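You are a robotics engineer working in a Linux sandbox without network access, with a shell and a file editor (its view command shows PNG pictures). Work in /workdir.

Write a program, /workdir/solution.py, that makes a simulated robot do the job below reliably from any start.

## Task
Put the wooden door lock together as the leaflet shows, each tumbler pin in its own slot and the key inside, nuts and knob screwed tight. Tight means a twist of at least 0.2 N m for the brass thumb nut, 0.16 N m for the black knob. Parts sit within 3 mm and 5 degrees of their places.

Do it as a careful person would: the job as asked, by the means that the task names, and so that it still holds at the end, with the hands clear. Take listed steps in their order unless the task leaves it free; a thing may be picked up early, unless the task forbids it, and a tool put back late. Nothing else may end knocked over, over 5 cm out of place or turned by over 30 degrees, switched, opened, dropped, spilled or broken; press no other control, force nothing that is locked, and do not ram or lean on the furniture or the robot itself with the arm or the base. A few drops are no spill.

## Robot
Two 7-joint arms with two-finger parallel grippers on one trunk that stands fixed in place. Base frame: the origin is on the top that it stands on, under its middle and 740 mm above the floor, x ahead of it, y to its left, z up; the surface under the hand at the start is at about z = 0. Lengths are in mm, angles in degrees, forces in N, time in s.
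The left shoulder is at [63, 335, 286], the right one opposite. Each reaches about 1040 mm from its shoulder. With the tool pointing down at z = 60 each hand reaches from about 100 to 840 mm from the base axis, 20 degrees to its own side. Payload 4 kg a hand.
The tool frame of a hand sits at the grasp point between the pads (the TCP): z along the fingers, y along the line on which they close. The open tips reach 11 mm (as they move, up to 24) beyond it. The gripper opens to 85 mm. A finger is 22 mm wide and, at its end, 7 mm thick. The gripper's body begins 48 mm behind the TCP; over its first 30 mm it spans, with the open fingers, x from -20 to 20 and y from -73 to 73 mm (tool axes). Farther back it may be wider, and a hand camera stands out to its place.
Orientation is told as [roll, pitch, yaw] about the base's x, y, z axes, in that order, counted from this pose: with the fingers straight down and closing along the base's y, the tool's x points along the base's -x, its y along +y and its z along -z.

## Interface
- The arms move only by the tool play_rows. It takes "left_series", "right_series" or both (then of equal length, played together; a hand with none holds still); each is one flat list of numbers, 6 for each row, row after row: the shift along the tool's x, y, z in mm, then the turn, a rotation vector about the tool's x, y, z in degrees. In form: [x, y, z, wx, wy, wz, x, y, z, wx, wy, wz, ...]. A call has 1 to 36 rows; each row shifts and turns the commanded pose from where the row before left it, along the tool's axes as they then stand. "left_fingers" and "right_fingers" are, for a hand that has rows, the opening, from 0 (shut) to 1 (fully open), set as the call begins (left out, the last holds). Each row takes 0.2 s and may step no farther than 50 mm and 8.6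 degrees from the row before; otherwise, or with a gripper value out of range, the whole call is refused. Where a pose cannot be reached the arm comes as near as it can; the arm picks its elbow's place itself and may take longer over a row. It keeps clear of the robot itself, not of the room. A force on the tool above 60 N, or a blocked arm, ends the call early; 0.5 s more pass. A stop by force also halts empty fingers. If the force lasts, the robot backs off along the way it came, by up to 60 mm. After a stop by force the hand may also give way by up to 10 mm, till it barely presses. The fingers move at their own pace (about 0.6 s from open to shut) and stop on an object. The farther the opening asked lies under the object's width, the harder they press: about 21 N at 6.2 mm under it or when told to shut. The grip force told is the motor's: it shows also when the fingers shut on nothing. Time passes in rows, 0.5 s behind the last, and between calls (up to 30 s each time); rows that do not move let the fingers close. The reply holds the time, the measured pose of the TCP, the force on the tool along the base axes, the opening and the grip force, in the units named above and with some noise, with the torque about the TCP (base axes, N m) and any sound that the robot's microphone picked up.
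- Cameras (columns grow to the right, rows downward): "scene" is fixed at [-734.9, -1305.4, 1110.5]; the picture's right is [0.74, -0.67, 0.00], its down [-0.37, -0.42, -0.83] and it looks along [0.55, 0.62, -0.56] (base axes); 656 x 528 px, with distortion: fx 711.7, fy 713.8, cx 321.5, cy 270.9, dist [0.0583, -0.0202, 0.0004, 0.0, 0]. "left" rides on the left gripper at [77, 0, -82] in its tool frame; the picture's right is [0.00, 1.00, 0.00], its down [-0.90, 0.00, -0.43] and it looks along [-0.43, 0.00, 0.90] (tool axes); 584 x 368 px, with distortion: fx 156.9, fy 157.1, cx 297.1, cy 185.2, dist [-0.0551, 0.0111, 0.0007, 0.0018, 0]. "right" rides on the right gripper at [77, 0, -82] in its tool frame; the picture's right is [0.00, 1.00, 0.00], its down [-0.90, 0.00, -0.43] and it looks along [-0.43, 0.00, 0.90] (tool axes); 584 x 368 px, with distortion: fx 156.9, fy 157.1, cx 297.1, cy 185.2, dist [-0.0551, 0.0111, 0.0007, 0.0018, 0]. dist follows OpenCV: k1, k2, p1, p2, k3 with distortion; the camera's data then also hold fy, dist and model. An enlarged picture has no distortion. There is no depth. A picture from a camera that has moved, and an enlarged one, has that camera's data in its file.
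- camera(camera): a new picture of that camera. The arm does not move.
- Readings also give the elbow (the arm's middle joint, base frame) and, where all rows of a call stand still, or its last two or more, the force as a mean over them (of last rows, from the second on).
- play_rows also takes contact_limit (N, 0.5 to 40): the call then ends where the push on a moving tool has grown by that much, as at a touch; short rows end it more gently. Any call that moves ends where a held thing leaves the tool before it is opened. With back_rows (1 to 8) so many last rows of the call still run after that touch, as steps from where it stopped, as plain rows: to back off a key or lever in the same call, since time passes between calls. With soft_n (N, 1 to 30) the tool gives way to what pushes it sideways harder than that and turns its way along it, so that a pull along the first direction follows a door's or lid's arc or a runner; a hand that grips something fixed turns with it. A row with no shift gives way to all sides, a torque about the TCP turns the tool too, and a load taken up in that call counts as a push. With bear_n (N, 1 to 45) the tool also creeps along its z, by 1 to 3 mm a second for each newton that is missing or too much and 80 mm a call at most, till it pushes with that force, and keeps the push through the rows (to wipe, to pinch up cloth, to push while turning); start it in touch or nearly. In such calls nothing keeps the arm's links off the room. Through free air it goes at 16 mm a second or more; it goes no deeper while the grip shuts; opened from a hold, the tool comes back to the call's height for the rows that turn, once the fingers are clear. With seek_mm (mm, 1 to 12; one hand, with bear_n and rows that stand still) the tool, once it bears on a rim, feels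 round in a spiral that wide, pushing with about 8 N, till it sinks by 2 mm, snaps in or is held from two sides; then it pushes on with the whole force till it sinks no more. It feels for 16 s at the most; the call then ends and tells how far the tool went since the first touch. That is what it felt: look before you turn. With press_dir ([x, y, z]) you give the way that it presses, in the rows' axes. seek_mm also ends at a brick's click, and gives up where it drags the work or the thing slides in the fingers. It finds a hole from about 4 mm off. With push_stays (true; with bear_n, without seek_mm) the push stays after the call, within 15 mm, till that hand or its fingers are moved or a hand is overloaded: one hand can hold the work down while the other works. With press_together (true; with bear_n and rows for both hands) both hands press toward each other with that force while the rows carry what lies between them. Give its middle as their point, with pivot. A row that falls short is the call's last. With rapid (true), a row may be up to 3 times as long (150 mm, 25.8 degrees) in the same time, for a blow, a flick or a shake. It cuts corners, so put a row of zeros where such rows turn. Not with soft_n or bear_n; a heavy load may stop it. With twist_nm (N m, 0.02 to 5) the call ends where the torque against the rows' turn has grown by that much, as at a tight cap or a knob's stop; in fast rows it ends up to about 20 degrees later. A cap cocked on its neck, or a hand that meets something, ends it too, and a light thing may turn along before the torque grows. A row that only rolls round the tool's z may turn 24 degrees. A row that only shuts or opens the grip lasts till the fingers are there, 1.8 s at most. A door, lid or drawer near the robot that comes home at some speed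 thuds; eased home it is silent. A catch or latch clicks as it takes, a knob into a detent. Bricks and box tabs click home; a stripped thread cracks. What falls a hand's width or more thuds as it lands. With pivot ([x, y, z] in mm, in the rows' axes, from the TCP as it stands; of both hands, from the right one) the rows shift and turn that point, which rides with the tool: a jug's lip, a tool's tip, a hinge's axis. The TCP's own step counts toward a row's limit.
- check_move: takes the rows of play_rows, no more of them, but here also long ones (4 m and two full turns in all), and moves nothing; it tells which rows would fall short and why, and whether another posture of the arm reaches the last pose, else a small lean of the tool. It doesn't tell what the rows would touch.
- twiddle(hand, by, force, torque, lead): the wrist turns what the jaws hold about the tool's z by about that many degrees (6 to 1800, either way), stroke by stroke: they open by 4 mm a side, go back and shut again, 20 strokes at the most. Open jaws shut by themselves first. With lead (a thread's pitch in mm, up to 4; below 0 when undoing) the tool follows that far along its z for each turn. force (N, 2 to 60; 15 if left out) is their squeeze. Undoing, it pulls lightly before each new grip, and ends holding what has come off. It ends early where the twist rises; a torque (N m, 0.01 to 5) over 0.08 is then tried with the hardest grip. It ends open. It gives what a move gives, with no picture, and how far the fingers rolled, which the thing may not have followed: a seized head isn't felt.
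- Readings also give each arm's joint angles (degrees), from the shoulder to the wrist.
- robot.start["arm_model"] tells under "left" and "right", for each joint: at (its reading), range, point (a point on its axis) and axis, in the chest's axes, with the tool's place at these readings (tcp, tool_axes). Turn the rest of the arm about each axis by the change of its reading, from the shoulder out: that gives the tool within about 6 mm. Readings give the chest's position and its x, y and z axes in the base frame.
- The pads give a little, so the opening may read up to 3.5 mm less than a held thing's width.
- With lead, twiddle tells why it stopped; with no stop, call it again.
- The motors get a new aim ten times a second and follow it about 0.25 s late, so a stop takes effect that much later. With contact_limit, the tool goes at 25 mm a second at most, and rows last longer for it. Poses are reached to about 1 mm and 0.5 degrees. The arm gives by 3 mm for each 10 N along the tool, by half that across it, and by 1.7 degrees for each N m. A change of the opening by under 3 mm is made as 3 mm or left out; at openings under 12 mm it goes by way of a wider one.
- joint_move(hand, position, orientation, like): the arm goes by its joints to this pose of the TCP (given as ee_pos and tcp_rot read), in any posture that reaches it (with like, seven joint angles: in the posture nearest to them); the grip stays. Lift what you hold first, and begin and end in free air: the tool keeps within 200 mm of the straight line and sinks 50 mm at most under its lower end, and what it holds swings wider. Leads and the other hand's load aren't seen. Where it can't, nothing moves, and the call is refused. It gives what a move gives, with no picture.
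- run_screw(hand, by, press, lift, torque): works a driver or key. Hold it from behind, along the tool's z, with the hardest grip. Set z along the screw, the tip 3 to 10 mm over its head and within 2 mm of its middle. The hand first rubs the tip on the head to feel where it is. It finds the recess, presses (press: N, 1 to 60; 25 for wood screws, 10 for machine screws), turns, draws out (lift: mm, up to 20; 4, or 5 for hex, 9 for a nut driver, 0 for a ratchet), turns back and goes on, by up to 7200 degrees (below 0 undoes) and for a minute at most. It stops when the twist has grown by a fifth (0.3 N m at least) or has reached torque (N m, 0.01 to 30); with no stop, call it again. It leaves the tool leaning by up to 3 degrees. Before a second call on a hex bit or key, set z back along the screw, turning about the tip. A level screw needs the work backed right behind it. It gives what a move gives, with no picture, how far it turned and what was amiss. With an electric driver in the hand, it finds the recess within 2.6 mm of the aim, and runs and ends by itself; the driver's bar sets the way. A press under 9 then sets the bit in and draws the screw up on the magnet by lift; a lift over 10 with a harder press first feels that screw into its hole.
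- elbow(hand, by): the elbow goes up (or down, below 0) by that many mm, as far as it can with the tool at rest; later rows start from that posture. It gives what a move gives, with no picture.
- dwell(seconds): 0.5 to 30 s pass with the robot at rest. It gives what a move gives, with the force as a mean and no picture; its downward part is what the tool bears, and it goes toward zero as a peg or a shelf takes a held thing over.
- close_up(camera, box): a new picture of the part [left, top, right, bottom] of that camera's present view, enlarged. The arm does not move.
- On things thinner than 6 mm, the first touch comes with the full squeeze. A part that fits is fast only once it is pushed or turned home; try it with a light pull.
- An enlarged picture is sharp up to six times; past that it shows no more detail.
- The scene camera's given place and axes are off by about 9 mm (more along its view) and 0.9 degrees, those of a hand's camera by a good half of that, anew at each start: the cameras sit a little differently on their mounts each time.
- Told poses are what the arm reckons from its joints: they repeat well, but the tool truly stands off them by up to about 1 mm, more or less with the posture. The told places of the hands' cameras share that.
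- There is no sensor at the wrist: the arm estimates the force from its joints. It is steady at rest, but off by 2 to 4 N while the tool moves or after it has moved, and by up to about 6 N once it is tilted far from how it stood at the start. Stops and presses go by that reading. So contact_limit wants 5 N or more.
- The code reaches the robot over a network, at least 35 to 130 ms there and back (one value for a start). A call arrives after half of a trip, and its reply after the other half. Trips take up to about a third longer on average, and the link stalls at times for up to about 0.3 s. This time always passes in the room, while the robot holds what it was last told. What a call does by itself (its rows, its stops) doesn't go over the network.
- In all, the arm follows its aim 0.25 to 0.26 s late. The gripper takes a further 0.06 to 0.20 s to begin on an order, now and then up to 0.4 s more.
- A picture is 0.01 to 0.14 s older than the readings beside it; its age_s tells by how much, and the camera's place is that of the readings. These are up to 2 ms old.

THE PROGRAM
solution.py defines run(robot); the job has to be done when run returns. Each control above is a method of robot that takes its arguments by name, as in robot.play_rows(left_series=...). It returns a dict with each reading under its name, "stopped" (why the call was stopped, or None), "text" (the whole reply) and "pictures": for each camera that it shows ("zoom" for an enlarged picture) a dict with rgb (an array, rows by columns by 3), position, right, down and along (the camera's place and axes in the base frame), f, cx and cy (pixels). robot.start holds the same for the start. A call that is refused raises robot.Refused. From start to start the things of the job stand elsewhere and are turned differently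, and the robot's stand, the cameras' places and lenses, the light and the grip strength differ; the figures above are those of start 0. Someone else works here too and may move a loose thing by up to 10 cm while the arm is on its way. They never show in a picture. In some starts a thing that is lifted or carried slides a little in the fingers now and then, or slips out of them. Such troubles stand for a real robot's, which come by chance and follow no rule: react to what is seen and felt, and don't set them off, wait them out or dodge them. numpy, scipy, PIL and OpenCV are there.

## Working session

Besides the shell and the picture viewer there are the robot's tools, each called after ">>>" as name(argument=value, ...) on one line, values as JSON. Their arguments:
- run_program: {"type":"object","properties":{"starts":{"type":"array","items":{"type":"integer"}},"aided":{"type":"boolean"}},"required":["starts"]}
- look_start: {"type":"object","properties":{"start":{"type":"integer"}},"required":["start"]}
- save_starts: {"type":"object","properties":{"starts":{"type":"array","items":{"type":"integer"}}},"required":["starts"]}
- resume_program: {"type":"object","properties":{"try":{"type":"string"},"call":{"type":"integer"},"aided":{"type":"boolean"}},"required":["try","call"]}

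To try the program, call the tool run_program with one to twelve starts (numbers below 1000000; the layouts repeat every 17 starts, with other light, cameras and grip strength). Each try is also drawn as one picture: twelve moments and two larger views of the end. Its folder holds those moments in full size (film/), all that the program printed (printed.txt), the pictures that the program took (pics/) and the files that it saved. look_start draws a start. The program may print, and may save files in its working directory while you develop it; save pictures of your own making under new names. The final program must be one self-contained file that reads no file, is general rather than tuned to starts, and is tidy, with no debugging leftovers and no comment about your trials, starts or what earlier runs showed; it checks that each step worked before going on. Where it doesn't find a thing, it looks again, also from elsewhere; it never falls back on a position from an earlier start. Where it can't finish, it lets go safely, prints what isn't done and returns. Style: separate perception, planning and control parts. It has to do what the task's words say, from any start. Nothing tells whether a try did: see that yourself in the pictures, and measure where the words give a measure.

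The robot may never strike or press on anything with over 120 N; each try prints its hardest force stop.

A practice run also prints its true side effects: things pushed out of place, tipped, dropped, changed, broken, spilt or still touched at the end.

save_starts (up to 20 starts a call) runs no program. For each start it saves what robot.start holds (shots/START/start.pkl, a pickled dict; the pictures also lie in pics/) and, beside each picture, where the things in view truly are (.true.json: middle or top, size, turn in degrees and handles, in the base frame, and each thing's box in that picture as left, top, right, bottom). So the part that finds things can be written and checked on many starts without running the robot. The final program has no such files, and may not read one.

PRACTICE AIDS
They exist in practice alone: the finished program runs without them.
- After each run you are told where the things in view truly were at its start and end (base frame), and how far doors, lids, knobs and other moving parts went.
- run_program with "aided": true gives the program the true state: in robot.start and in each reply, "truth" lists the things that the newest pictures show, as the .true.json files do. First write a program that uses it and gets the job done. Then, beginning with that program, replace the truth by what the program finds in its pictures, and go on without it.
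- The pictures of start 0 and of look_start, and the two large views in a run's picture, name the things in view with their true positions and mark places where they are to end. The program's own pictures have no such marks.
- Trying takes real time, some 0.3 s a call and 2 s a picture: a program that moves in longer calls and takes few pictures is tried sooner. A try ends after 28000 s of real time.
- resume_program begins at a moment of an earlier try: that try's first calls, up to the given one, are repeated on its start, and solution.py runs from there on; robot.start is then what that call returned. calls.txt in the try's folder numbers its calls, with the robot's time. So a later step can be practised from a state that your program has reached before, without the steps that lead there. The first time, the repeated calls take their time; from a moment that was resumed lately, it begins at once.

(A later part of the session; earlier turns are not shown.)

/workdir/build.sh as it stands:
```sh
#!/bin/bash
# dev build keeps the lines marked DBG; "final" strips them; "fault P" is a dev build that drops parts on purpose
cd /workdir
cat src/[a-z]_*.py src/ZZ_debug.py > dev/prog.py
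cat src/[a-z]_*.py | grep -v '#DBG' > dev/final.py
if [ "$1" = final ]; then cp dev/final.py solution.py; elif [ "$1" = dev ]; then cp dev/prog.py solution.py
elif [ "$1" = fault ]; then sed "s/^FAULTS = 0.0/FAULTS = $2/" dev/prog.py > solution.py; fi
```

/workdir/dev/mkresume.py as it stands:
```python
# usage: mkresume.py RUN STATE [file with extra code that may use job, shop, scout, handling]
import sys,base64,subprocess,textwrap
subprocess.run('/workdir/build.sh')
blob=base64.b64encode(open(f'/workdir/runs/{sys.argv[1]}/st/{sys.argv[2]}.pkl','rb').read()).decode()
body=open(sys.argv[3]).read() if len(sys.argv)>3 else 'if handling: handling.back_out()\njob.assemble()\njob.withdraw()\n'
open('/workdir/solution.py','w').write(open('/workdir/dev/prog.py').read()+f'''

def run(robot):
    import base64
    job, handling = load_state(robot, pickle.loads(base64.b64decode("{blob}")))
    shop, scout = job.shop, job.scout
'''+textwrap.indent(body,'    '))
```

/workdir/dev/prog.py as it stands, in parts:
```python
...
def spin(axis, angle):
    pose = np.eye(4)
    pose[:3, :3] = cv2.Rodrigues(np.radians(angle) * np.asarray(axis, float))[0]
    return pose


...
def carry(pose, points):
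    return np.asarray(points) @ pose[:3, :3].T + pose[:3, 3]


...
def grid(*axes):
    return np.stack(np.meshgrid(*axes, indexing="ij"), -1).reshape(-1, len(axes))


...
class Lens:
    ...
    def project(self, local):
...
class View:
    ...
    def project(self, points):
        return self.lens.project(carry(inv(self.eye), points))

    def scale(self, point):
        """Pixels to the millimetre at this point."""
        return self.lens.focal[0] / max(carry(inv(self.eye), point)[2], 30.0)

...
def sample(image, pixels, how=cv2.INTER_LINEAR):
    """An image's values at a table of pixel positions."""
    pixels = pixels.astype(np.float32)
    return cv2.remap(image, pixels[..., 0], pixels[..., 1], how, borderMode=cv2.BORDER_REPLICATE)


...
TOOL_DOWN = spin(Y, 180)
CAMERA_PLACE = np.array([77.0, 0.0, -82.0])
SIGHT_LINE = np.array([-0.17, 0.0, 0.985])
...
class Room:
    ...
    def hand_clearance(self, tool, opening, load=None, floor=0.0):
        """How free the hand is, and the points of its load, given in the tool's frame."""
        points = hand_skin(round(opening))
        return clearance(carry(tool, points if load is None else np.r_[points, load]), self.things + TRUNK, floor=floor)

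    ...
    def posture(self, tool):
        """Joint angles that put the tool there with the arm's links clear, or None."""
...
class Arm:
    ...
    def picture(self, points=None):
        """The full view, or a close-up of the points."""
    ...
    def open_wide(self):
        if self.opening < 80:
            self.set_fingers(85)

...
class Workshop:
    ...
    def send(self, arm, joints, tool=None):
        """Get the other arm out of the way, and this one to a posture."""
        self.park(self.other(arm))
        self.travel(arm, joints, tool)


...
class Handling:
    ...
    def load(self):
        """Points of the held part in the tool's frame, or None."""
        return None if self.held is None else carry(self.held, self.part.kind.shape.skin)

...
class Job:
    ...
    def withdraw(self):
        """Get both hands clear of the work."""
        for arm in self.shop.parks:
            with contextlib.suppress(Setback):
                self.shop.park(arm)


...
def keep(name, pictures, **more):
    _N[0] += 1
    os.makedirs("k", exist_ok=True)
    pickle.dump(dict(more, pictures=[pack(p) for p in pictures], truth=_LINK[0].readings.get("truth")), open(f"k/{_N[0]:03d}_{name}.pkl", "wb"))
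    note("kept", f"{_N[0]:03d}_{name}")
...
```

>>> run_program(starts=[53,55,57,61,66,67], aided=true)

```text
start 53: the program ran to its end; ended at 2364 s after 1341 calls; force stops 0; side effects: none; picture: runs/027_start53/film.png
truly, at the start (base frame, mm): notched sliding bar middle [314.0, 310.0, 18.0], turned 9.0 degrees; red tumbler pin middle [149.0, 159.0, 12.0], turned -31.0 degrees; cream tumbler pin middle [620.0, 153.0, 12.0], turned -77.0 degrees; black tumbler pin middle [488.0, 154.0, 12.0], turned 78.0 degrees; yellow tumbler pin middle [490.0, 404.0, 12.0], turned 32.0 degrees; toothed wooden key middle [274.0, 70.0, 6.0], turned -4.0 degrees; lock front board middle [336.0, -428.0, 15.0], turned -82.0 degrees; brass thumb nut middle [470.0, 41.0, 7.0], turned -116.0 degrees; brass thumb nut middle [520.0, -258.0, 7.0], turned -102.0 degrees; brass thumb nut middle [492.0, -34.0, 7.0], turned 32.0 degrees; brass thumb nut middle [557.0, -438.0, 7.0], turned 117.0 degrees; black knob middle [420.0, 209.0, 16.0], turned 146.0 degrees; lock leaflet middle [659.0, -113.0, 133.0], turned -90.0 degrees
truly, at the end (base frame, mm): notched sliding bar middle [315.0, -154.0, 42.0], turned -90.0 degrees; red tumbler pin middle [362.0, -95.0, 36.0], turned -89.0 degrees; cream tumbler pin middle [360.0, -125.0, 36.0], turned -89.0 degrees; black tumbler pin middle [359.0, -155.0, 36.0], turned -89.0 degrees; yellow tumbler pin middle [360.0, -185.0, 36.0], turned -90.0 degrees; toothed wooden key middle [357.0, -91.0, 42.0], turned -90.0 degrees; lock front board middle [346.0, -140.0, 64.0], turned 90.0 degrees; brass thumb nut middle [404.0, -228.0, 69.0], turned -128.0 degrees; brass thumb nut middle [286.0, -228.0, 69.0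], turned -132.0 degrees; brass thumb nut middle [286.0, -52.0, 69.0], turned 138.0 degrees; brass thumb nut middle [404.0, -52.0, 69.0], turned 171.0 degrees; black knob middle [315.0, -284.0, 64.0], turned 130.0 degrees; louvre slat middle [320.0, -760.0, 30.0], turned 76.0 degrees
Trying again: INJECTED drop.
Trying again: INJECTED drop.
Trying again: INJECTED drop.
Trying again: the cream pin has been moved.
Trying again: INJECTED drop.
Trying again: INJECTED drop.
Trying again: INJECTED drop.
Trying again: INJECTED drop.
Trying again: the right arm was stopped: stopped (right hand): the held thing left the tool; the commanded pose is now the measured one.
The lock is together.

start 55: the program ran to its end; ended at 2114 s after 1217 calls; force stops 0; side effects: none; picture: runs/027_start55/film.png
truly, at the start (base frame, mm): notched sliding bar middle [166.0, 153.0, 18.0], turned 77.0 degrees; red tumbler pin middle [-10.0, -91.0, 12.0], turned 52.0 degrees; cream tumbler pin middle [-108.0, -76.0, 12.0], turned -16.0 degrees; black tumbler pin middle [308.0, 168.0, 12.0], turned 101.0 degrees; yellow tumbler pin middle [247.0, -208.0, 12.0], turned 42.0 degrees; toothed wooden key middle [269.0, -26.0, 6.0], turned 92.0 degrees; lock front board middle [800.0, -50.0, 15.0], turned -125.0 degrees; brass thumb nut middle [449.0, 138.0, 7.0], turned 86.0 degrees; brass thumb nut middle [346.0, 112.0, 7.0], turned 141.0 degrees; brass thumb nut middle [790.0, 133.0, 7.0], turned 99.0 degrees; brass thumb nut middle [508.0, 165.0, 7.0], turned 54.0 degrees; black knob middle [134.0, -112.0, 16.0], turned -133.0 degrees; lock leaflet middle [478.0, 331.0, 133.0], turned 0.0 degrees
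truly, at the end (base frame, mm): notched sliding bar middle [504.0, -35.0, 42.0], turned 0.0 degrees; black tumbler pin middle [505.0, 10.0, 36.0], turned -1.0 degrees; yellow tumbler pin middle [535.0, 9.0, 36.0], turned -1.0 degrees; toothed wooden key middle [441.0, 7.0, 42.0], turned 0.0 degrees; lock front board middle [490.0, -5.0, 64.0], turned -180.0 degrees; brass thumb nut middle [402.0, 54.0, 69.0], turned 60.0 degrees; brass thumb nut middle [578.0, -64.0, 68.0], turned 139.0 degrees; brass thumb nut middle [578.0, 54.0, 69.0], turned 66.0 degrees; brass thumb nut middle [402.0, -64.0, 69.0], turned 94.0 degrees; black knob middle [634.0, -34.0, 64.0], turned 64.0 degrees; lock leaflet middle [478.0, 331.0, 133.0], turned 0.0 degrees
Trying again: the bar has been moved.
Trying again: INJECTED drop.
Trying again: the black pin has been moved.
Trying again: INJECTED drop.
Trying again: INJECTED drop.
Trying again: INJECTED drop.
Trying again: INJECTED drop.
The lock is together.

start 57: the program ran to its end; ended at 2393 s after 1413 calls; force stops 0; side effects: none; picture: runs/027_start57/film.png
truly, at the start (base frame, mm): notched sliding bar middle [122.0, -57.0, 18.0], turned 81.0 degrees; red tumbler pin middle [283.0, -210.0, 12.0], turned -94.0 degrees; cream tumbler pin middle [302.0, -44.0, 12.0], turned 32.0 degrees; black tumbler pin middle [281.0, 116.0, 12.0], turned -79.0 degrees; yellow tumbler pin middle [215.0, 85.0, 12.0], turned -179.0 degrees; toothed wooden key middle [393.0, -12.0, 6.0], turned 102.0 degrees; lock front board middle [918.0, -53.0, 15.0], turned -75.0 degrees; brass thumb nut middle [769.0, 312.0, 7.0], turned -39.0 degrees; brass thumb nut middle [527.0, 144.0, 7.0], turned -3.0 degrees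; brass thumb nut middle [737.0, 174.0, 7.0], turned -134.0 degrees; brass thumb nut middle [615.0, 147.0, 7.0], turned -123.0 degrees; black knob middle [158.0, 190.0, 16.0], turned 147.0 degrees; lock leaflet middle [481.0, 308.0, 133.0], turned 1.0 degrees
truly, at the end (base frame, mm): notched sliding bar middle [606.0, -35.0, 42.0], turned 0.0 degrees; red tumbler pin middle [545.0, 9.0, 36.0], turned 0.0 degrees; cream tumbler pin middle [575.0, 10.0, 36.0], turned 0.0 degrees; black tumbler pin middle [605.0, 9.0, 36.0], turned 0.0 degrees; yellow tumbler pin middle [635.0, 10.0, 36.0], turned 0.0 degrees; toothed wooden key middle [541.0, 7.0, 42.0], turned 0.0 degrees; lock front board middle [590.0, -6.0, 64.0], turned 0.0 degrees; brass thumb nut middle [678.0, -64.0, 68.0], turned -90.0 degrees; brass thumb nut middle [678.0, 54.0, 68.0], turned 11.0 degrees; brass thumb nut middle [502.0, 54.0, 69.0], turned -163.0 degrees; brass thumb nut middle [502.0, -64.0, 68.0], turned 71.0 degrees; black knob middle [736.0, -36.0, 64.0], turned 107.0 degrees; lock leaflet middle [481.0, 308.0, 133.0], turned 1.0 degrees
Trying again: INJECTED drop.
Trying again: INJECTED drop.
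Trying again: INJECTED drop.
Trying again: INJECTED drop.
Trying again: INJECTED drop.
Trying again: INJECTED drop.
Trying again: INJECTED drop.
Trying again: INJECTED drop.
The lock is together.

start 61: the program ran to its end; ended at 1024 s after 671 calls; force stops 0; side effects: none; picture: runs/027_start61/film.png
truly, at the start (base frame, mm): notched sliding bar middle [484.0, 288.0, 18.0], turned -5.0 degrees; red tumbler pin middle [155.0, 214.0, 12.0], turned 167.0 degrees; cream tumbler pin middle [518.0, 450.0, 12.0], turned 124.0 degrees; black tumbler pin middle [192.0, 333.0, 12.0], turned -108.0 degrees; yellow tumbler pin middle [336.0, 410.0, 12.0], turned -156.0 degrees; toothed wooden key middle [302.0, 97.0, 6.0], turned 16.0 degrees; lock front board middle [237.0, -427.0, 15.0], turned -103.0 degrees; brass thumb nut middle [498.0, -124.0, 7.0], turned 142.0 degrees; brass thumb nut middle [507.0, -279.0, 7.0], turned 156.0 degrees; brass thumb nut middle [428.0, -457.0, 7.0], turned -42.0 degrees; brass thumb nut middle [642.0, -410.0, 7.0], turned -123.0 degrees; black knob middle [482.0, 51.0, 16.0], turned 31.0 degrees; lock leaflet middle [654.0, -131.0, 133.0], turned -86.0 degrees; cover bead middle [345.0, -631.0, 6.0], turned 0.0 degrees
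truly, at the end (base frame, mm): notched sliding bar middle [315.0, -155.0, 42.0], turned -90.0 degrees; red tumbler pin middle [361.0, -95.0, 36.0], turned -90.0 degrees; cream tumbler pin middle [359.0, -125.0, 36.0], turned -90.0 degrees; black tumbler pin middle [359.0, -155.0, 36.0], turned -90.0 degrees; yellow tumbler pin middle [361.0, -185.0, 36.0], turned -90.0 degrees; toothed wooden key middle [357.0, -91.0, 42.0], turned -90.0 degrees; lock front board middle [325.0, -230.0, 80.0], turned -100.0 degrees; brass thumb nut middle [498.0, -124.0, 7.0], turned 142.0 degrees; brass thumb nut middle [507.0, -279.0, 7.0], turned 156.0 degrees; brass thumb nut middle [428.0, -457.0, 7.0], turned -42.0 degrees; brass thumb nut middle [642.0, -410.0, 7.0], turned -123.0 degrees; black knob middle [482.0, 51.0, 16.0], turned 31.0 degrees; louvre slat middle [320.0, -760.0, 30.0], turned 76.0 degrees
Trying again: INJECTED drop.
Trying again: the cream pin has been moved.
Trying again: the cream pin isn't where it was.
Trying again: INJECTED drop.
Trying again: INJECTED drop.
Trying again: INJECTED drop.
Trying again: INJECTED drop.
Trying again: INJECTED drop.
Trying again: no hand gets at the front board.
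Trying again: no hand gets at the front board.
Trying again: no hand gets at the front board.
Given up: the front board won't go in its place. Not in place: front board, nut, nut, nut, nut, knob.

start 66: the program ran to its end; ended at 3118 s after 1835 calls; force stops 0; side effects: none; picture: runs/027_start66/film.png
truly, at the start (base frame, mm): notched sliding bar middle [274.0, 706.0, 18.0], turned -88.0 degrees; red tumbler pin middle [564.0, 598.0, 12.0], turned 176.0 degrees; cream tumbler pin middle [180.0, 613.0, 12.0], turned -9.0 degrees; black tumbler pin middle [362.0, 817.0, 12.0], turned -27.0 degrees; yellow tumbler pin middle [452.0, 856.0, 12.0], turned -137.0 degrees; toothed wooden key middle [386.0, 486.0, 6.0], turned 167.0 degrees; lock front board middle [186.0, 0.0, 15.0], turned -118.0 degrees; brass thumb nut middle [480.0, 312.0, 7.0], turned 110.0 degrees; brass thumb nut middle [484.0, 176.0, 7.0], turned 54.0 degrees; brass thumb nut middle [479.0, 18.0, 7.0], turned 120.0 degrees; brass thumb nut middle [515.0, -48.0, 7.0], turned -134.0 degrees; black knob middle [413.0, 694.0, 16.0], turned 115.0 degrees; lock leaflet middle [656.0, 318.0, 133.0], turned -88.0 degrees; cover bead middle [345.0, -231.0, 6.0], turned 0.0 degrees
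truly, at the end (base frame, mm): notched sliding bar middle [315.0, 246.0, 42.0], turned -90.0 degrees; red tumbler pin middle [359.0, 305.0, 36.0], turned -90.0 degrees; cream tumbler pin middle [360.0, 275.0, 36.0], turned -90.0 degrees; black tumbler pin middle [359.0, 245.0, 36.0], turned -90.0 degrees; yellow tumbler pin middle [361.0, 215.0, 36.0], turned -90.0 degrees; toothed wooden key middle [357.0, 309.0, 42.0], turned -90.0 degrees; lock front board middle [345.0, 260.0, 64.0], turned 90.0 degrees; brass thumb nut middle [404.0, 348.0, 69.0], turned 97.0 degrees; brass thumb nut middle [286.0, 348.0, 69.0], turned 47.0 degrees; brass thumb nut middle [286.0, 172.0, 68.0], turned -30.0 degrees; brass thumb nut middle [404.0, 172.0, 68.0], turned -121.0 degrees; black knob middle [315.0, 116.0, 64.0], turned -44.0 degrees; louvre slat middle [320.0, -360.0, 30.0], turned 76.0 degrees; louvre slat middle [320.0, -390.0, 30.0], turned 76.0 degrees; louvre slat middle [320.0, -420.0, 30.0], turned 76.0 degrees; louvre slat middle [320.0, -450.0, 30.0], turned 76.0 degrees
Trying again: INJECTED drop.
Trying again: the red pin has been moved.
Trying again: INJECTED drop.
Trying again: INJECTED drop.
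Trying again: INJECTED drop.
Trying again: INJECTED drop.
Trying again: the right arm was stopped: stopped (right hand): the held thing left the tool; the commanded pose is now the measured one.
Trying again: the bar isn't where it was.
Trying again: INJECTED drop.
Trying again: the left arm was stopped: stopped in row 5 (left hand): the held thing left the tool; the commanded pose is now the measured one.
Trying again: INJECTED drop.
Trying again: INJECTED drop.
Trying again: INJECTED drop.
Trying again: the fingers met something on their way to the nut.
Trying again: INJECTED drop.
The lock is together.

start 67: the program ran to its end; ended at 2480 s after 1424 calls; force stops 0; side effects: none; picture: runs/027_start67/film.png
truly, at the start (base frame, mm): notched sliding bar middle [428.0, 344.0, 18.0], turned -14.0 degrees; red tumbler pin middle [388.0, 188.0, 12.0], turned 132.0 degrees; cream tumbler pin middle [273.0, 191.0, 12.0], turned -88.0 degrees; black tumbler pin middle [189.0, 354.0, 12.0], turned -143.0 degrees; yellow tumbler pin middle [204.0, 120.0, 12.0], turned -14.0 degrees; toothed wooden key middle [364.0, 57.0, 6.0], turned -1.0 degrees; lock front board middle [222.0, -434.0, 15.0], turned 73.0 degrees; brass thumb nut middle [546.0, -389.0, 7.0], turned -87.0 degrees; brass thumb nut middle [486.0, -149.0, 7.0], turned -160.0 degrees; brass thumb nut middle [473.0, -232.0, 7.0], turned 10.0 degrees; brass thumb nut middle [443.0, -280.0, 7.0], turned 180.0 degrees; black knob middle [472.0, 129.0, 16.0], turned -54.0 degrees; lock leaflet middle [631.0, -89.0, 133.0], turned -91.0 degrees
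truly, at the end (base frame, mm): notched sliding bar middle [265.0, -155.0, 42.0], turned -90.0 degrees; red tumbler pin middle [309.0, -95.0, 36.0], turned -90.0 degrees; cream tumbler pin middle [309.0, -125.0, 36.0], turned -90.0 degrees; black tumbler pin middle [310.0, -155.0, 36.0], turned -90.0 degrees; yellow tumbler pin middle [309.0, -185.0, 36.0], turned -90.0 degrees; toothed wooden key middle [307.0, -91.0, 42.0], turned -90.0 degrees; lock front board middle [295.0, -140.0, 64.0], turned -90.0 degrees; brass thumb nut middle [236.0, -52.0, 69.0], turned -49.0 degrees; brass thumb nut middle [236.0, -228.0, 68.0], turned -162.0 degrees; brass thumb nut middle [354.0, -52.0, 69.0], turned -95.0 degrees; brass thumb nut middle [354.0, -228.0, 69.0], turned 151.0 degrees; black knob middle [264.0, -285.0, 64.0], turned -134.0 degrees; louvre slat middle [270.0, -760.0, 30.0], turned 76.0 degrees; cover bead middle [295.0, -631.0, 6.0], turned 0.0 degrees; louvre slat middle [270.0, -790.0, 30.0], turned 76.0 degrees; cover bead middle [295.0, -695.0, 6.0], turned 0.0 degrees
Trying again: INJECTED drop.
Trying again: the right arm finds no clear way.
Trying again: the right arm finds no clear way.
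Trying again: INJECTED drop.
Trying again: INJECTED drop.
Trying again: INJECTED drop.
Trying again: INJECTED drop.
Trying again: INJECTED drop.
Trying again: INJECTED drop.
Trying again: the knob isn't where it was.
The lock is together.
```

```bash
cd /workdir; grep -v kept runs/027_start61/log.txt | tail -32 | cut -c1-230; ls runs/027_start61/st | tail -8 | tr '\n' ' '; echo; grep -E "CHECK red|PLAN|SETBACK" runs/027_start53/log.txt | cut -c1-130 | head -40
```

```text
  951.1 #616 lockfit [-0.34 -0.65 0.00 | 0.01 0.02 -0.10] 0.94
  951.1 #617 CHECK bar [0.60 0.49 0.27 | -0.00 0.02 0.32] 0.83
  951.1 #618 CHECK key [0.14 0.20 0.72 | -0.02 -0.00 0.13] 0.82
  951.1 #619 CHECK yellow pin [0.44 0.00 -0.06 | 0.00 0.01 0.01] 0.49
  951.1 #620 CHECK red pin [-0.79 1.80 0.10 | -0.02 -0.01 -0.04] 0.87
  951.1 #621 CHECK cream pin [-0.36 0.45 0.02 | 0.01 -0.01 0.19] 0.9
  951.1 #622 CHECK black pin [0.22 -0.54 -0.14 | 0.01 -0.01 0.32] 0.99
  951.1 #622 PLAN front board left  tilt 25.0 (25, 0, 36, None) 9.68 46
  955.0 #625 resting front board [0.10 0.19 0.28 | -0.13 0.01 -0.04] 0.73
  955.0 #627 lead front board [237.04 -427.89 0.41 | -0.07 -0.11 77.33] 0.73 -> [237.04 -427.49 0.29 | -0.22 -0.18 77.34] 0.78 0.78
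  960.3 #630 resting front board [-0.26 -0.09 0.35 | 0.14 -0.10 -0.12] 0.69
  962.3 #631 gripped 26.0 42.6
  963.8 #633 held front board [0.04 0.05 -0.02 | -0.04 -0.07 0.17] 0.7 26.0
  971.1 #638 SETBACK INJECTED drop [326.00 -214.20 191.80 | 106.85 -115.58 27.69] 0.0
  982.2 #653 lead front board [341.69 -310.72 -0.05 | 0.00 0.01 0.24] 0.32 -> [341.57 -310.93 -0.10 | 0.02 0.03 0.29] 0.32 0.32
  982.2 #654 lead front board [285.02 -310.79 0.09 | -0.01 -0.04 0.29] 0.2 -> [285.02 -310.86 0.23 | -0.04 -0.05 0.34] 0.15 0.15
  990.6 #660 lead front board [303.38 -407.95 -0.01 | -0.02 -0.08 19.69] 0.3 -> [303.40 -408.82 0.04 | -0.02 0.02 19.41] 0.18 0.18
  990.6 #661 lead front board [321.45 -419.17 -0.03 | 0.02 0.01 9.49] 0.24 -> [321.15 -420.81 -0.12 | 0.02 0.01 8.83] 0.14 0.14
  990.6 #662 lead front board [340.26 -412.37 -0.03 | 0.01 -0.01 9.64] 0.23 -> [341.12 -414.33 -0.03 | 0.02 0.04 9.85] 0.18 0.18
  990.6 #663 lead front board [298.06 -378.23 0.05 | -0.05 -0.10 110.41] 0.22 -> [298.35 -377.91 0.17 | -0.16 -0.01 109.62] 0.14 0.14
  990.6 #664 perch front board [323.90 -229.63 77.99 | -130.15 -108.90 12.37] 0.74 -> [323.89 -229.63 77.94 | -130.12 -108.89 12.37] 0.86 1.0
  990.6 #664 HUNT front board [320.70 -229.07 63.80 | -130.12 -108.89 12.37] 0.86 [{'centre': [325.0, -230.0, 80.0], 'yaw': -100.0, 'tilt': 13, 'foot_top_z': [50.0, 111.0]}]
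 1017.8 #666 resting front board [0.16 0.63 0.39 | -0.08 -0.06 0.10] 0.91
 1017.8 #666 HUNT front board [321.26 -229.02 63.28 | -130.30 -108.85 12.37] 0.91 [{'centre': [325.0, -230.0, 80.0], 'yaw': -100.0, 'tilt': 13, 'foot_top_z': [50.0, 111.0]}]
 1017.8 #666 SETBACK outer no hand gets at the front board
 1019.0 #668 resting front board [0.14 0.01 0.15 | -0.03 -0.05 0.03] 0.91
 1019.0 #668 HUNT front board [321.27 -228.90 63.13 | -130.37 -108.85 12.41] 0.91 [{'centre': [325.0, -230.0, 80.0], 'yaw': -100.0, 'tilt': 13, 'foot_top_z': [50.0, 111.0]}]
 1019.0 #668 SETBACK outer no hand gets at the front board
 1020.2 #670 resting front board [-0.06 0.04 0.03 | 0.00 -0.05 0.01] 0.9
 1020.2 #670 HUNT front board [321.28 -228.98 63.10 | -130.40 -108.86 12.48] 0.9 [{'centre': [325.0, -230.0, 80.0], 'yaw': -100.0, 'tilt': 13, 'foot_top_z': [50.0, 111.0]}]
 1020.2 #670 SETBACK outer no hand gets at the front board
 1020.2 #670 FAILED the front board won't go in its place
0580.pkl 0588.pkl 0613.pkl 0622.pkl 0638h.pkl 0664.pkl 0666.pkl 0668.pkl 
  106.7 #38 PLAN bar left  tilt 0.0 (0, 0, 40, None) 4.38 50
  154.9 #52 SETBACK INJECTED drop [404.80 63.80 193.90 | -163.68 72.35 4.27] 0.0
  180.3 #90 PLAN bar left relay tilt 2.4 (58, 58, np.float64(40.0), None) 66.89 50.0
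  238.4 #110 PLAN bar left relay tilt 0.0 (55, 35, np.float64(33.4), None) 50.78 43.4
  272.1 #131 PLAN bar left  tilt 0.0 (0, 0, 40, None) 2.6 50
  302.8 #157 PLAN red pin right  tilt 0.0 (0, 0, 20, None) 9.2 34
  329.2 #172 SETBACK INJECTED drop [314.30 55.90 135.80 | -171.23 -42.96 -2.80] 0.0
  408.8 #234 PLAN red pin right relay tilt 22.52 (20, 0, 85, None) 39.93 85
  459.5 #258 PLAN red pin left  tilt 25.0 (25, 0, 20, None) 9.43 34
  495.2 #285 CHECK red pin [0.21 0.18 -0.34 | -0.00 -0.01 -0.04] 0.86
  495.2 #285 PLAN cream pin left relay tilt 12.0 (12, 0, 85, None) 14.12 85
  534.1 #305 PLAN cream pin left  tilt 0.0 (0, 0, 18, None) 6.97 34
  556.1 #318 SETBACK INJECTED drop [357.90 -135.20 152.20 | -19.08 170.63 14.36] 0.0
  581.7 #346 PLAN cream pin right relay tilt 50.34 (40, 0, 85, None) 38.18 85
  646.5 #374 CHECK red pin [0.20 0.50 -0.15 | -0.01 -0.02 0.26] 0.98
  646.5 #374 PLAN cream pin left  tilt 12.0 (12, 0, 18, None) 13.08 34
  663.9 #382 SETBACK the cream pin has been moved [605.00 189.50 41.20 | 161.17 -66.78 17.02] 34.1
  671.9 #393 PLAN cream pin left relay tilt 0.0 (0, 0, 24, None) 14.53 34
  720.9 #412 PLAN cream pin left  tilt 0.0 (0, 0, 18, None) 6.29 34
  750.5 #436 PLAN black pin left  tilt 0.0 (0, 0, 18, None) 8.52 34
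  761.5 #444 PLAN black pin left  tilt 0.0 (0, 0, 18, None) 6.86 34
  798.7 #468 PLAN yellow pin left  tilt 0.0 (0, 0, 18, None) 7.25 34
  832.0 #498 CHECK red pin [-0.09 0.88 -0.01 | -0.01 -0.00 0.06] 0.99
  832.0 #500 PLAN key left  tilt 0.0 (0, 0, 44, None) 6.71 54
  869.6 #519 SETBACK INJECTED drop [337.90 11.70 160.40 | -127.34 118.45 -6.55] 0.0
  906.0 #543 PLAN key left relay tilt 15.75 (0, 0, 44, None) 9.65 54
  979.0 #570 CHECK red pin [-0.61 0.85 0.18 | -0.02 0.01 -0.13] 0.9
  979.0 #572 PLAN key left  tilt 0.0 (0, 0, 44, None) 6.08 54
 1023.0 #607 CHECK red pin [-0.65 2.00 0.12 | -0.01 -0.00 -0.15] 0.97
 1023.0 #609 PLAN front board right  tilt 0.0 (0, 0, 36, None) 6.17 46
 1057.9 #629 SETBACK INJECTED drop [350.60 -158.40 142.00 | -135.06 -111.92 -1.54] 0.0
 1082.5 #656 PLAN front board right relay tilt 7.19 (0, 0, 36, None) 7.51 46
 1136.0 #683 CHECK red pin [-0.35 2.21 0.26 | -0.02 0.00 -0.15] 1.0
 1136.0 #685 PLAN front board right  tilt 0.0 (0, 0, 36, None) 2.61 46
 1166.0 #712 PLAN nut left  tilt 0.0 (0, 0, np.float64(35.5), [120, 120]) 17.75 45.5
 1202.4 #727 SETBACK INJECTED drop [442.20 -5.00 114.00 | -167.62 56.50 -13.61] 0.0
 1208.6 #737 PLAN nut left  tilt 0.0 (0, 0, np.float64(35.5), [120, 120]) 17.26 45.5
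 1239.9 #751 SETBACK INJECTED drop [405.70 -51.30 133.80 | 161.46 -66.89 12.52] 0.0
 1246.2 #761 PLAN nut left  tilt 0.0 (0, 0, np.float64(35.5), [120, 120]) 17.62 45.5
 1267.8 #769 PLAN nut right  tilt 0.0 (0, 0, np.float64(35.5), [120, 120]) 18.75 45.5
```

View /workdir/runs/027_start61/film.png

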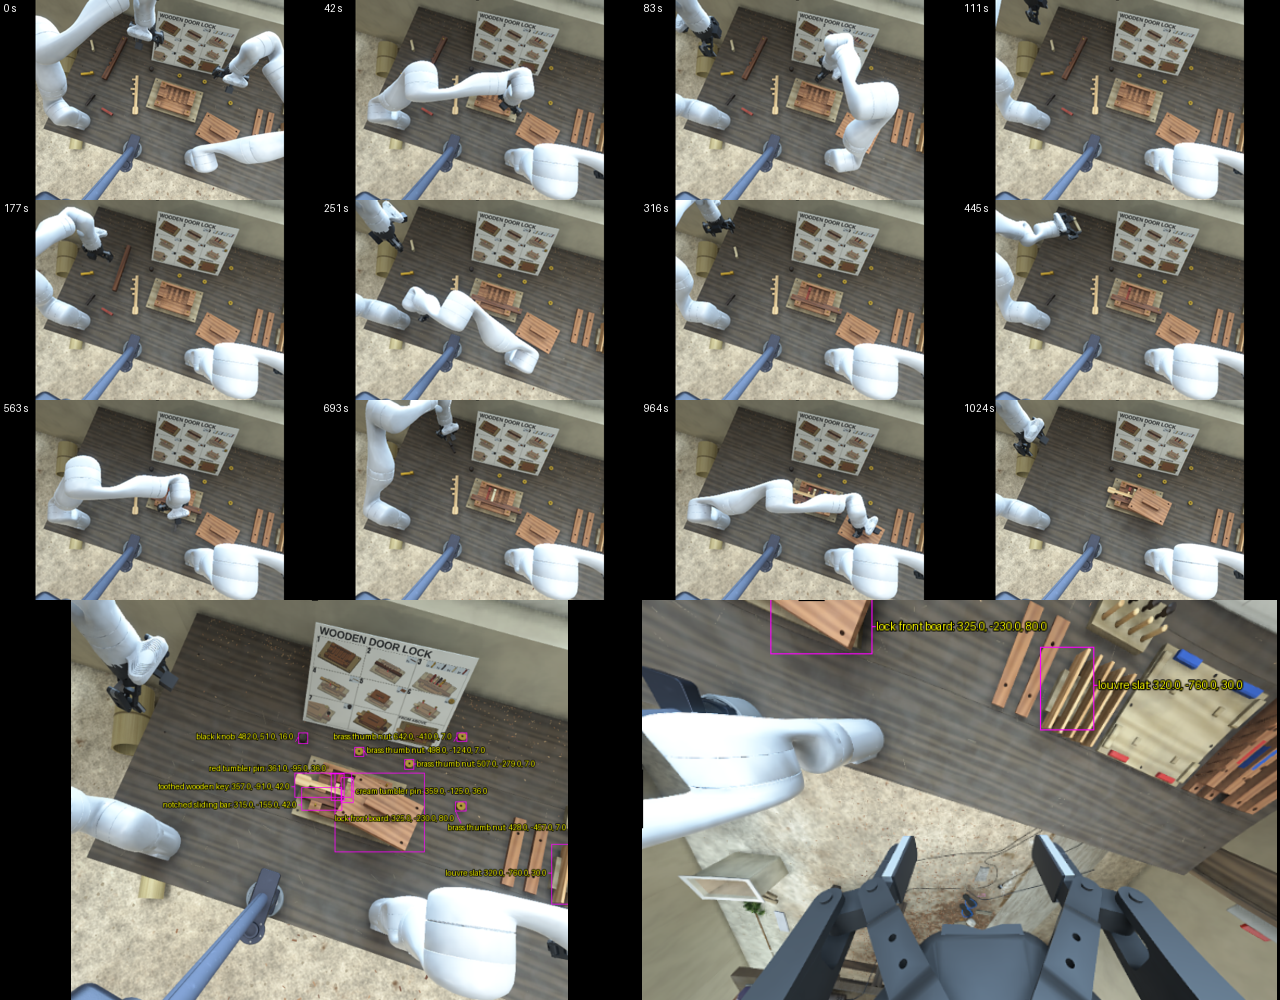

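```bash
cd /workdir; ls . dev start0 start0/pics | head -120 | tr '\n' ' '; grep -rl "14\.6" --include=*.py --include=*.md --include=*.txt dev 2>/dev/null | head; grep -h "CHECK .* pin" runs/02[1-7]*/log.txt | awk '{gsub(/\[/,""); print $4, $7}' | python3 -c "
import sys,collections,numpy as np
D=collections.defaultdict(list)
for l in sys.stdin:
    k,v=l.split(); D[k].append(float(v))
for k,v in D.items(): print(k,len(v),np.percentile(v,[0,5,25,50,75,95,100]).round(2))"
```

```text
.: build.sh dev pics runs shots solution.py src start0 tmp1.py  dev: __pycache__ base.py common.py e1.py ed.py final.py kin.py locks.pkl m_lock.py m_parts.py meas.py mkresume.py mksynth.py mont.py names.py prog.py real.pkl rel2.py s.sh src_ctx3 src_ctx7 src_ctx9 syn synth.py t.py t_black.py t_black2.py t_chain.py t_cmp.py t_col.py t_crop.py t_dbg.py t_drop.py t_false.py t_find.py t_first.py t_gap.py t_held.py t_key.py t_knob.py t_leaf.py t_lock.py t_param.py t_perch.py t_plan.py t_rank.py t_relief.py t_roll.py t_route.py t_route2.py t_state.py t_stereo.py t_sup.py t_syn.py t_tint.py t_tumble.py t_view.py t_way.py tri.py v.py x_torque.py  start0: pics  start0/pics: 000_left.json 000_left.png 000_right.json 000_right.png 000_scene.json 000_scene.png dev/prog.py
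dev/src_ctx3/a_models.py
dev/final.py
dev/src_ctx7/a_models.py
dev/src_ctx9/a_models.py
red 108 [-1.13 -0.69 -0.22  0.12  0.58  1.72  2.21]
cream 97 [-1.14 -0.31  0.04  0.19  0.46  0.84  1.1 ]
black 88 [-1.27 -0.76 -0.4  -0.08  0.37  0.96  1.21]
yellow 78 [-1.1  -0.43 -0.12  0.18  0.57  1.49  1.73]
```

View /workdir/start0/pics/000_right.png

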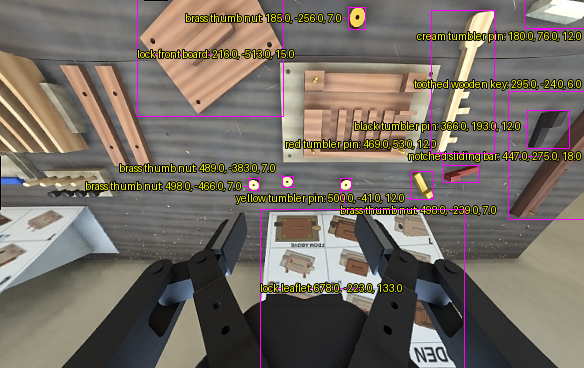

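```bash
cd /workdir; ls -la --time-style=+%H:%M pics | awk '{print $5,$6,$7}' | tr '\n' ';'; ls runs | head -12 | tr '\n' ' '; ls runs/001*/ | head -30 | tr '\n' ' '; ls runs/001*/pics | head -40 | tr '\n' ' '
```

```text
  ;4096 07:48 .;4096 08:06 ..;1729208 15:36 a.png;818495 15:36 b.png;2143261 07:25 leaf4.png;861294 07:46 m.png;1591404 07:39 mL.png;1454500 07:38 mR.png;2907382 07:24 m_left0.png;2425309 07:24 m_left1.png;2757360 07:24 m_right0.png;2574312 07:24 m_right1.png;4748068 07:24 m_scene0.png;4419606 07:24 m_scene1.png;17417 07:48 truth.txt;002_start1 003_start1 004_start0 005_start0 006_start0 007_start1 008_start0 009_start0 010_start0 011_start0 012_start0 012_start1 ls: cannot access 'runs/001*/': No such file or directory
ls: cannot access 'runs/001*/pics': No such file or directory
```

View /workdir/pics/leaf4.png

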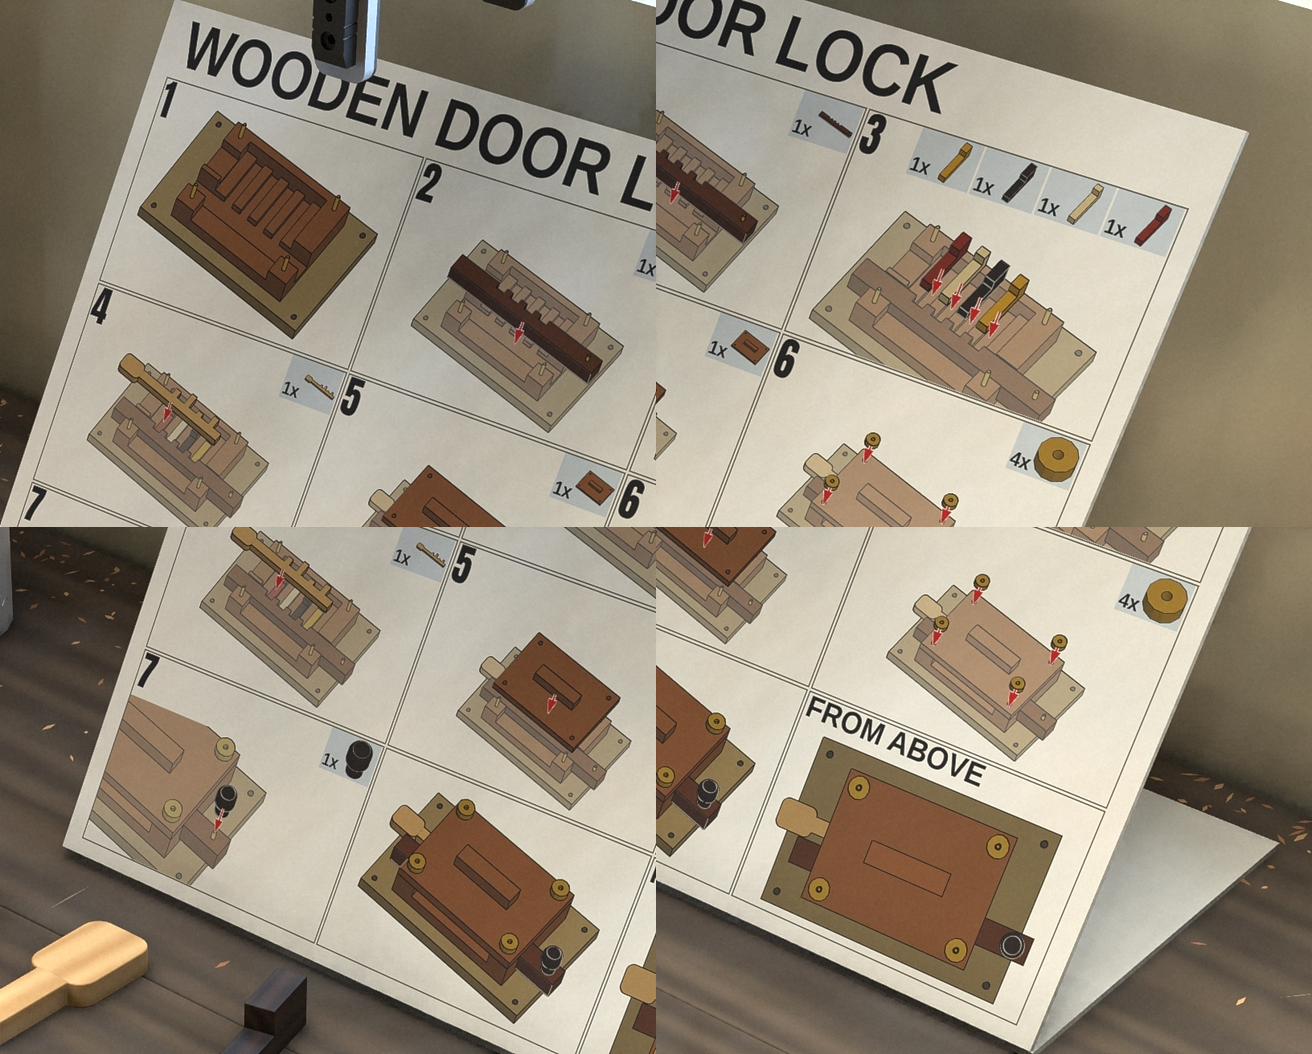

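```bash
cd /workdir; ls runs/027_start61/st | head -3; cat > /tmp/body.py <<'EOF'
for name, (x, y) in dict(p4=(-137, 130), p3=(137, 212), p2=(0, 212), p5=(0, 130), p9=(137, 48)).items():
    target = carry(shop.leaflet, (x, y, 0))
    options = []
    for arm in shop.arms.values():
        room = shop.room(arm)
        for slant in (0, 10, 20, 30):
            for yaw in range(0, 360, 30):
                tool = shop.leaflet @ spin(X, -slant) @ spin(Z, yaw) @ TOOL_DOWN
                tool[:3, 3] = target - tool[:3, :3] @ (165 * SIGHT_LINE + CAMERA_PLACE)
                j = room.posture(tool)
                if j is not None and room.hand_clearance(tool, 85, None, 40) > 18:
                    options.append((slant + np.abs(j - arm.joints).max() / 30, arm, j))
    if not options:
        continue
    _, arm, j = min(options, key=lambda o: o[0])
    try:
        shop.send(arm, j); arm.open_wide()
    except Setback as s:
        print(s); continue
    pics = [arm.picture(carry(shop.leaflet, grid([x - h, x + h], [y - h * 0.7, y + h * 0.7], [0]))) for h in (60, 25)]
    keep(name, pics, leaflet=shop.leaflet, at=(x, y))
job.withdraw()
EOF
python dev/mkresume.py 027_start61 $(ls runs/027_start61/st | head -1 | cut -c1-4) /tmp/body.py
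```

```text
0040.pkl
0053h.pkl
0063.pkl
```

>>> resume_program(try="027_start61", call=40, aided=true)

```text
start 61: the program ran to its end; ended at 136 s after 17 calls; force stops 0; side effects: none; picture: runs/028_start61/film.png
truly, at the start (base frame, mm): notched sliding bar middle [484.0, 288.0, 18.0], turned -5.0 degrees; red tumbler pin middle [155.0, 214.0, 12.0], turned 167.0 degrees; cream tumbler pin middle [518.0, 450.0, 12.0], turned 124.0 degrees; black tumbler pin middle [192.0, 333.0, 12.0], turned -108.0 degrees; yellow tumbler pin middle [336.0, 410.0, 12.0], turned -156.0 degrees; toothed wooden key middle [302.0, 97.0, 6.0], turned 16.0 degrees; lock front board middle [237.0, -427.0, 15.0], turned -103.0 degrees; brass thumb nut middle [498.0, -124.0, 7.0], turned 142.0 degrees; brass thumb nut middle [507.0, -279.0, 7.0], turned 156.0 degrees; brass thumb nut middle [428.0, -457.0, 7.0], turned -42.0 degrees; brass thumb nut middle [642.0, -410.0, 7.0], turned -123.0 degrees; black knob middle [482.0, 51.0, 16.0], turned 31.0 degrees; lock leaflet middle [654.0, -131.0, 133.0], turned -86.0 degrees; cover bead middle [345.0, -631.0, 6.0], turned 0.0 degrees
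truly, at the end (base frame, mm): notched sliding bar middle [484.0, 288.0, 18.0], turned -5.0 degrees; red tumbler pin middle [155.0, 214.0, 12.0], turned 167.0 degrees; cream tumbler pin middle [518.0, 450.0, 12.0], turned 124.0 degrees; black tumbler pin middle [192.0, 333.0, 12.0], turned -108.0 degrees; yellow tumbler pin middle [336.0, 410.0, 12.0], turned -156.0 degrees; toothed wooden key middle [302.0, 97.0, 6.0], turned 16.0 degrees; lock front board middle [237.0, -427.0, 15.0], turned -103.0 degrees; brass thumb nut middle [498.0, -124.0, 7.0], turned 142.0 degrees; brass thumb nut middle [507.0, -279.0, 7.0], turned 156.0 degrees; brass thumb nut middle [428.0, -457.0, 7.0], turned -42.0 degrees; brass thumb nut middle [642.0, -410.0, 7.0], turned -123.0 degrees; black knob middle [482.0, 51.0, 16.0], turned 31.0 degrees; louvre slat middle [320.0, -760.0, 30.0], turned 76.0 degrees
```

```bash
cd /workdir/dev; cat > m_leaf.py <<'EOF'
from t_plan import *
import glob
out=[]
for f in sorted(glob.glob('/workdir/runs/028_start61/k/*.pkl')):
    d=pickle.load(open(f,'rb')); x,y=d['at']; name=f[-6:-4]
    for i,(p,h,s) in enumerate(zip(map(unpack,d['pictures']),(75,35),(6,13))):
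        g=grid(np.arange(y+h*0.65,y-h*0.65,-1/s),np.arange(x-h,x+h,1/s)); n=len(np.arange(x-h,x+h,1/s))
        px=p.project(carry(d['leaflet'],np.c_[g[:,1],g[:,0],0*g[:,0]])).reshape(-1,n,2)
        im=sample(p.rgb,px,cv2.INTER_CUBIC); cv2.imwrite(f'/workdir/pics/leaf_{name}_{i}.png',im[...,::-1]); print(name,im.shape,p.scale(carry(d['leaflet'],(x,y,0))))
        if name in('p3','p4'): out.append(cv2.resize(im,(900,585)))
cv2.imwrite('/workdir/pics/a.png',np.vstack([np.hstack(out[:2]),np.hstack(out[2:])])[...,::-1])
EOF
python m_leaf.py
```

```text
p4 (585, 900, 3) 3.9223246223210406
p4 (592, 910, 3) 5.5400007436222705
p3 (585, 900, 3) 2.7482000963010123
p3 (592, 910, 3) 5.524530554672036
p2 (585, 900, 3) 2.2381247199754557
p2 (592, 910, 3) 5.417735109562257
p5 (585, 900, 3) 2.2433381593979473
p5 (592, 910, 3) 5.350070885397925
p9 (585, 900, 3) 2.4864041849868626
p9 (592, 910, 3) 5.554091394652379
```

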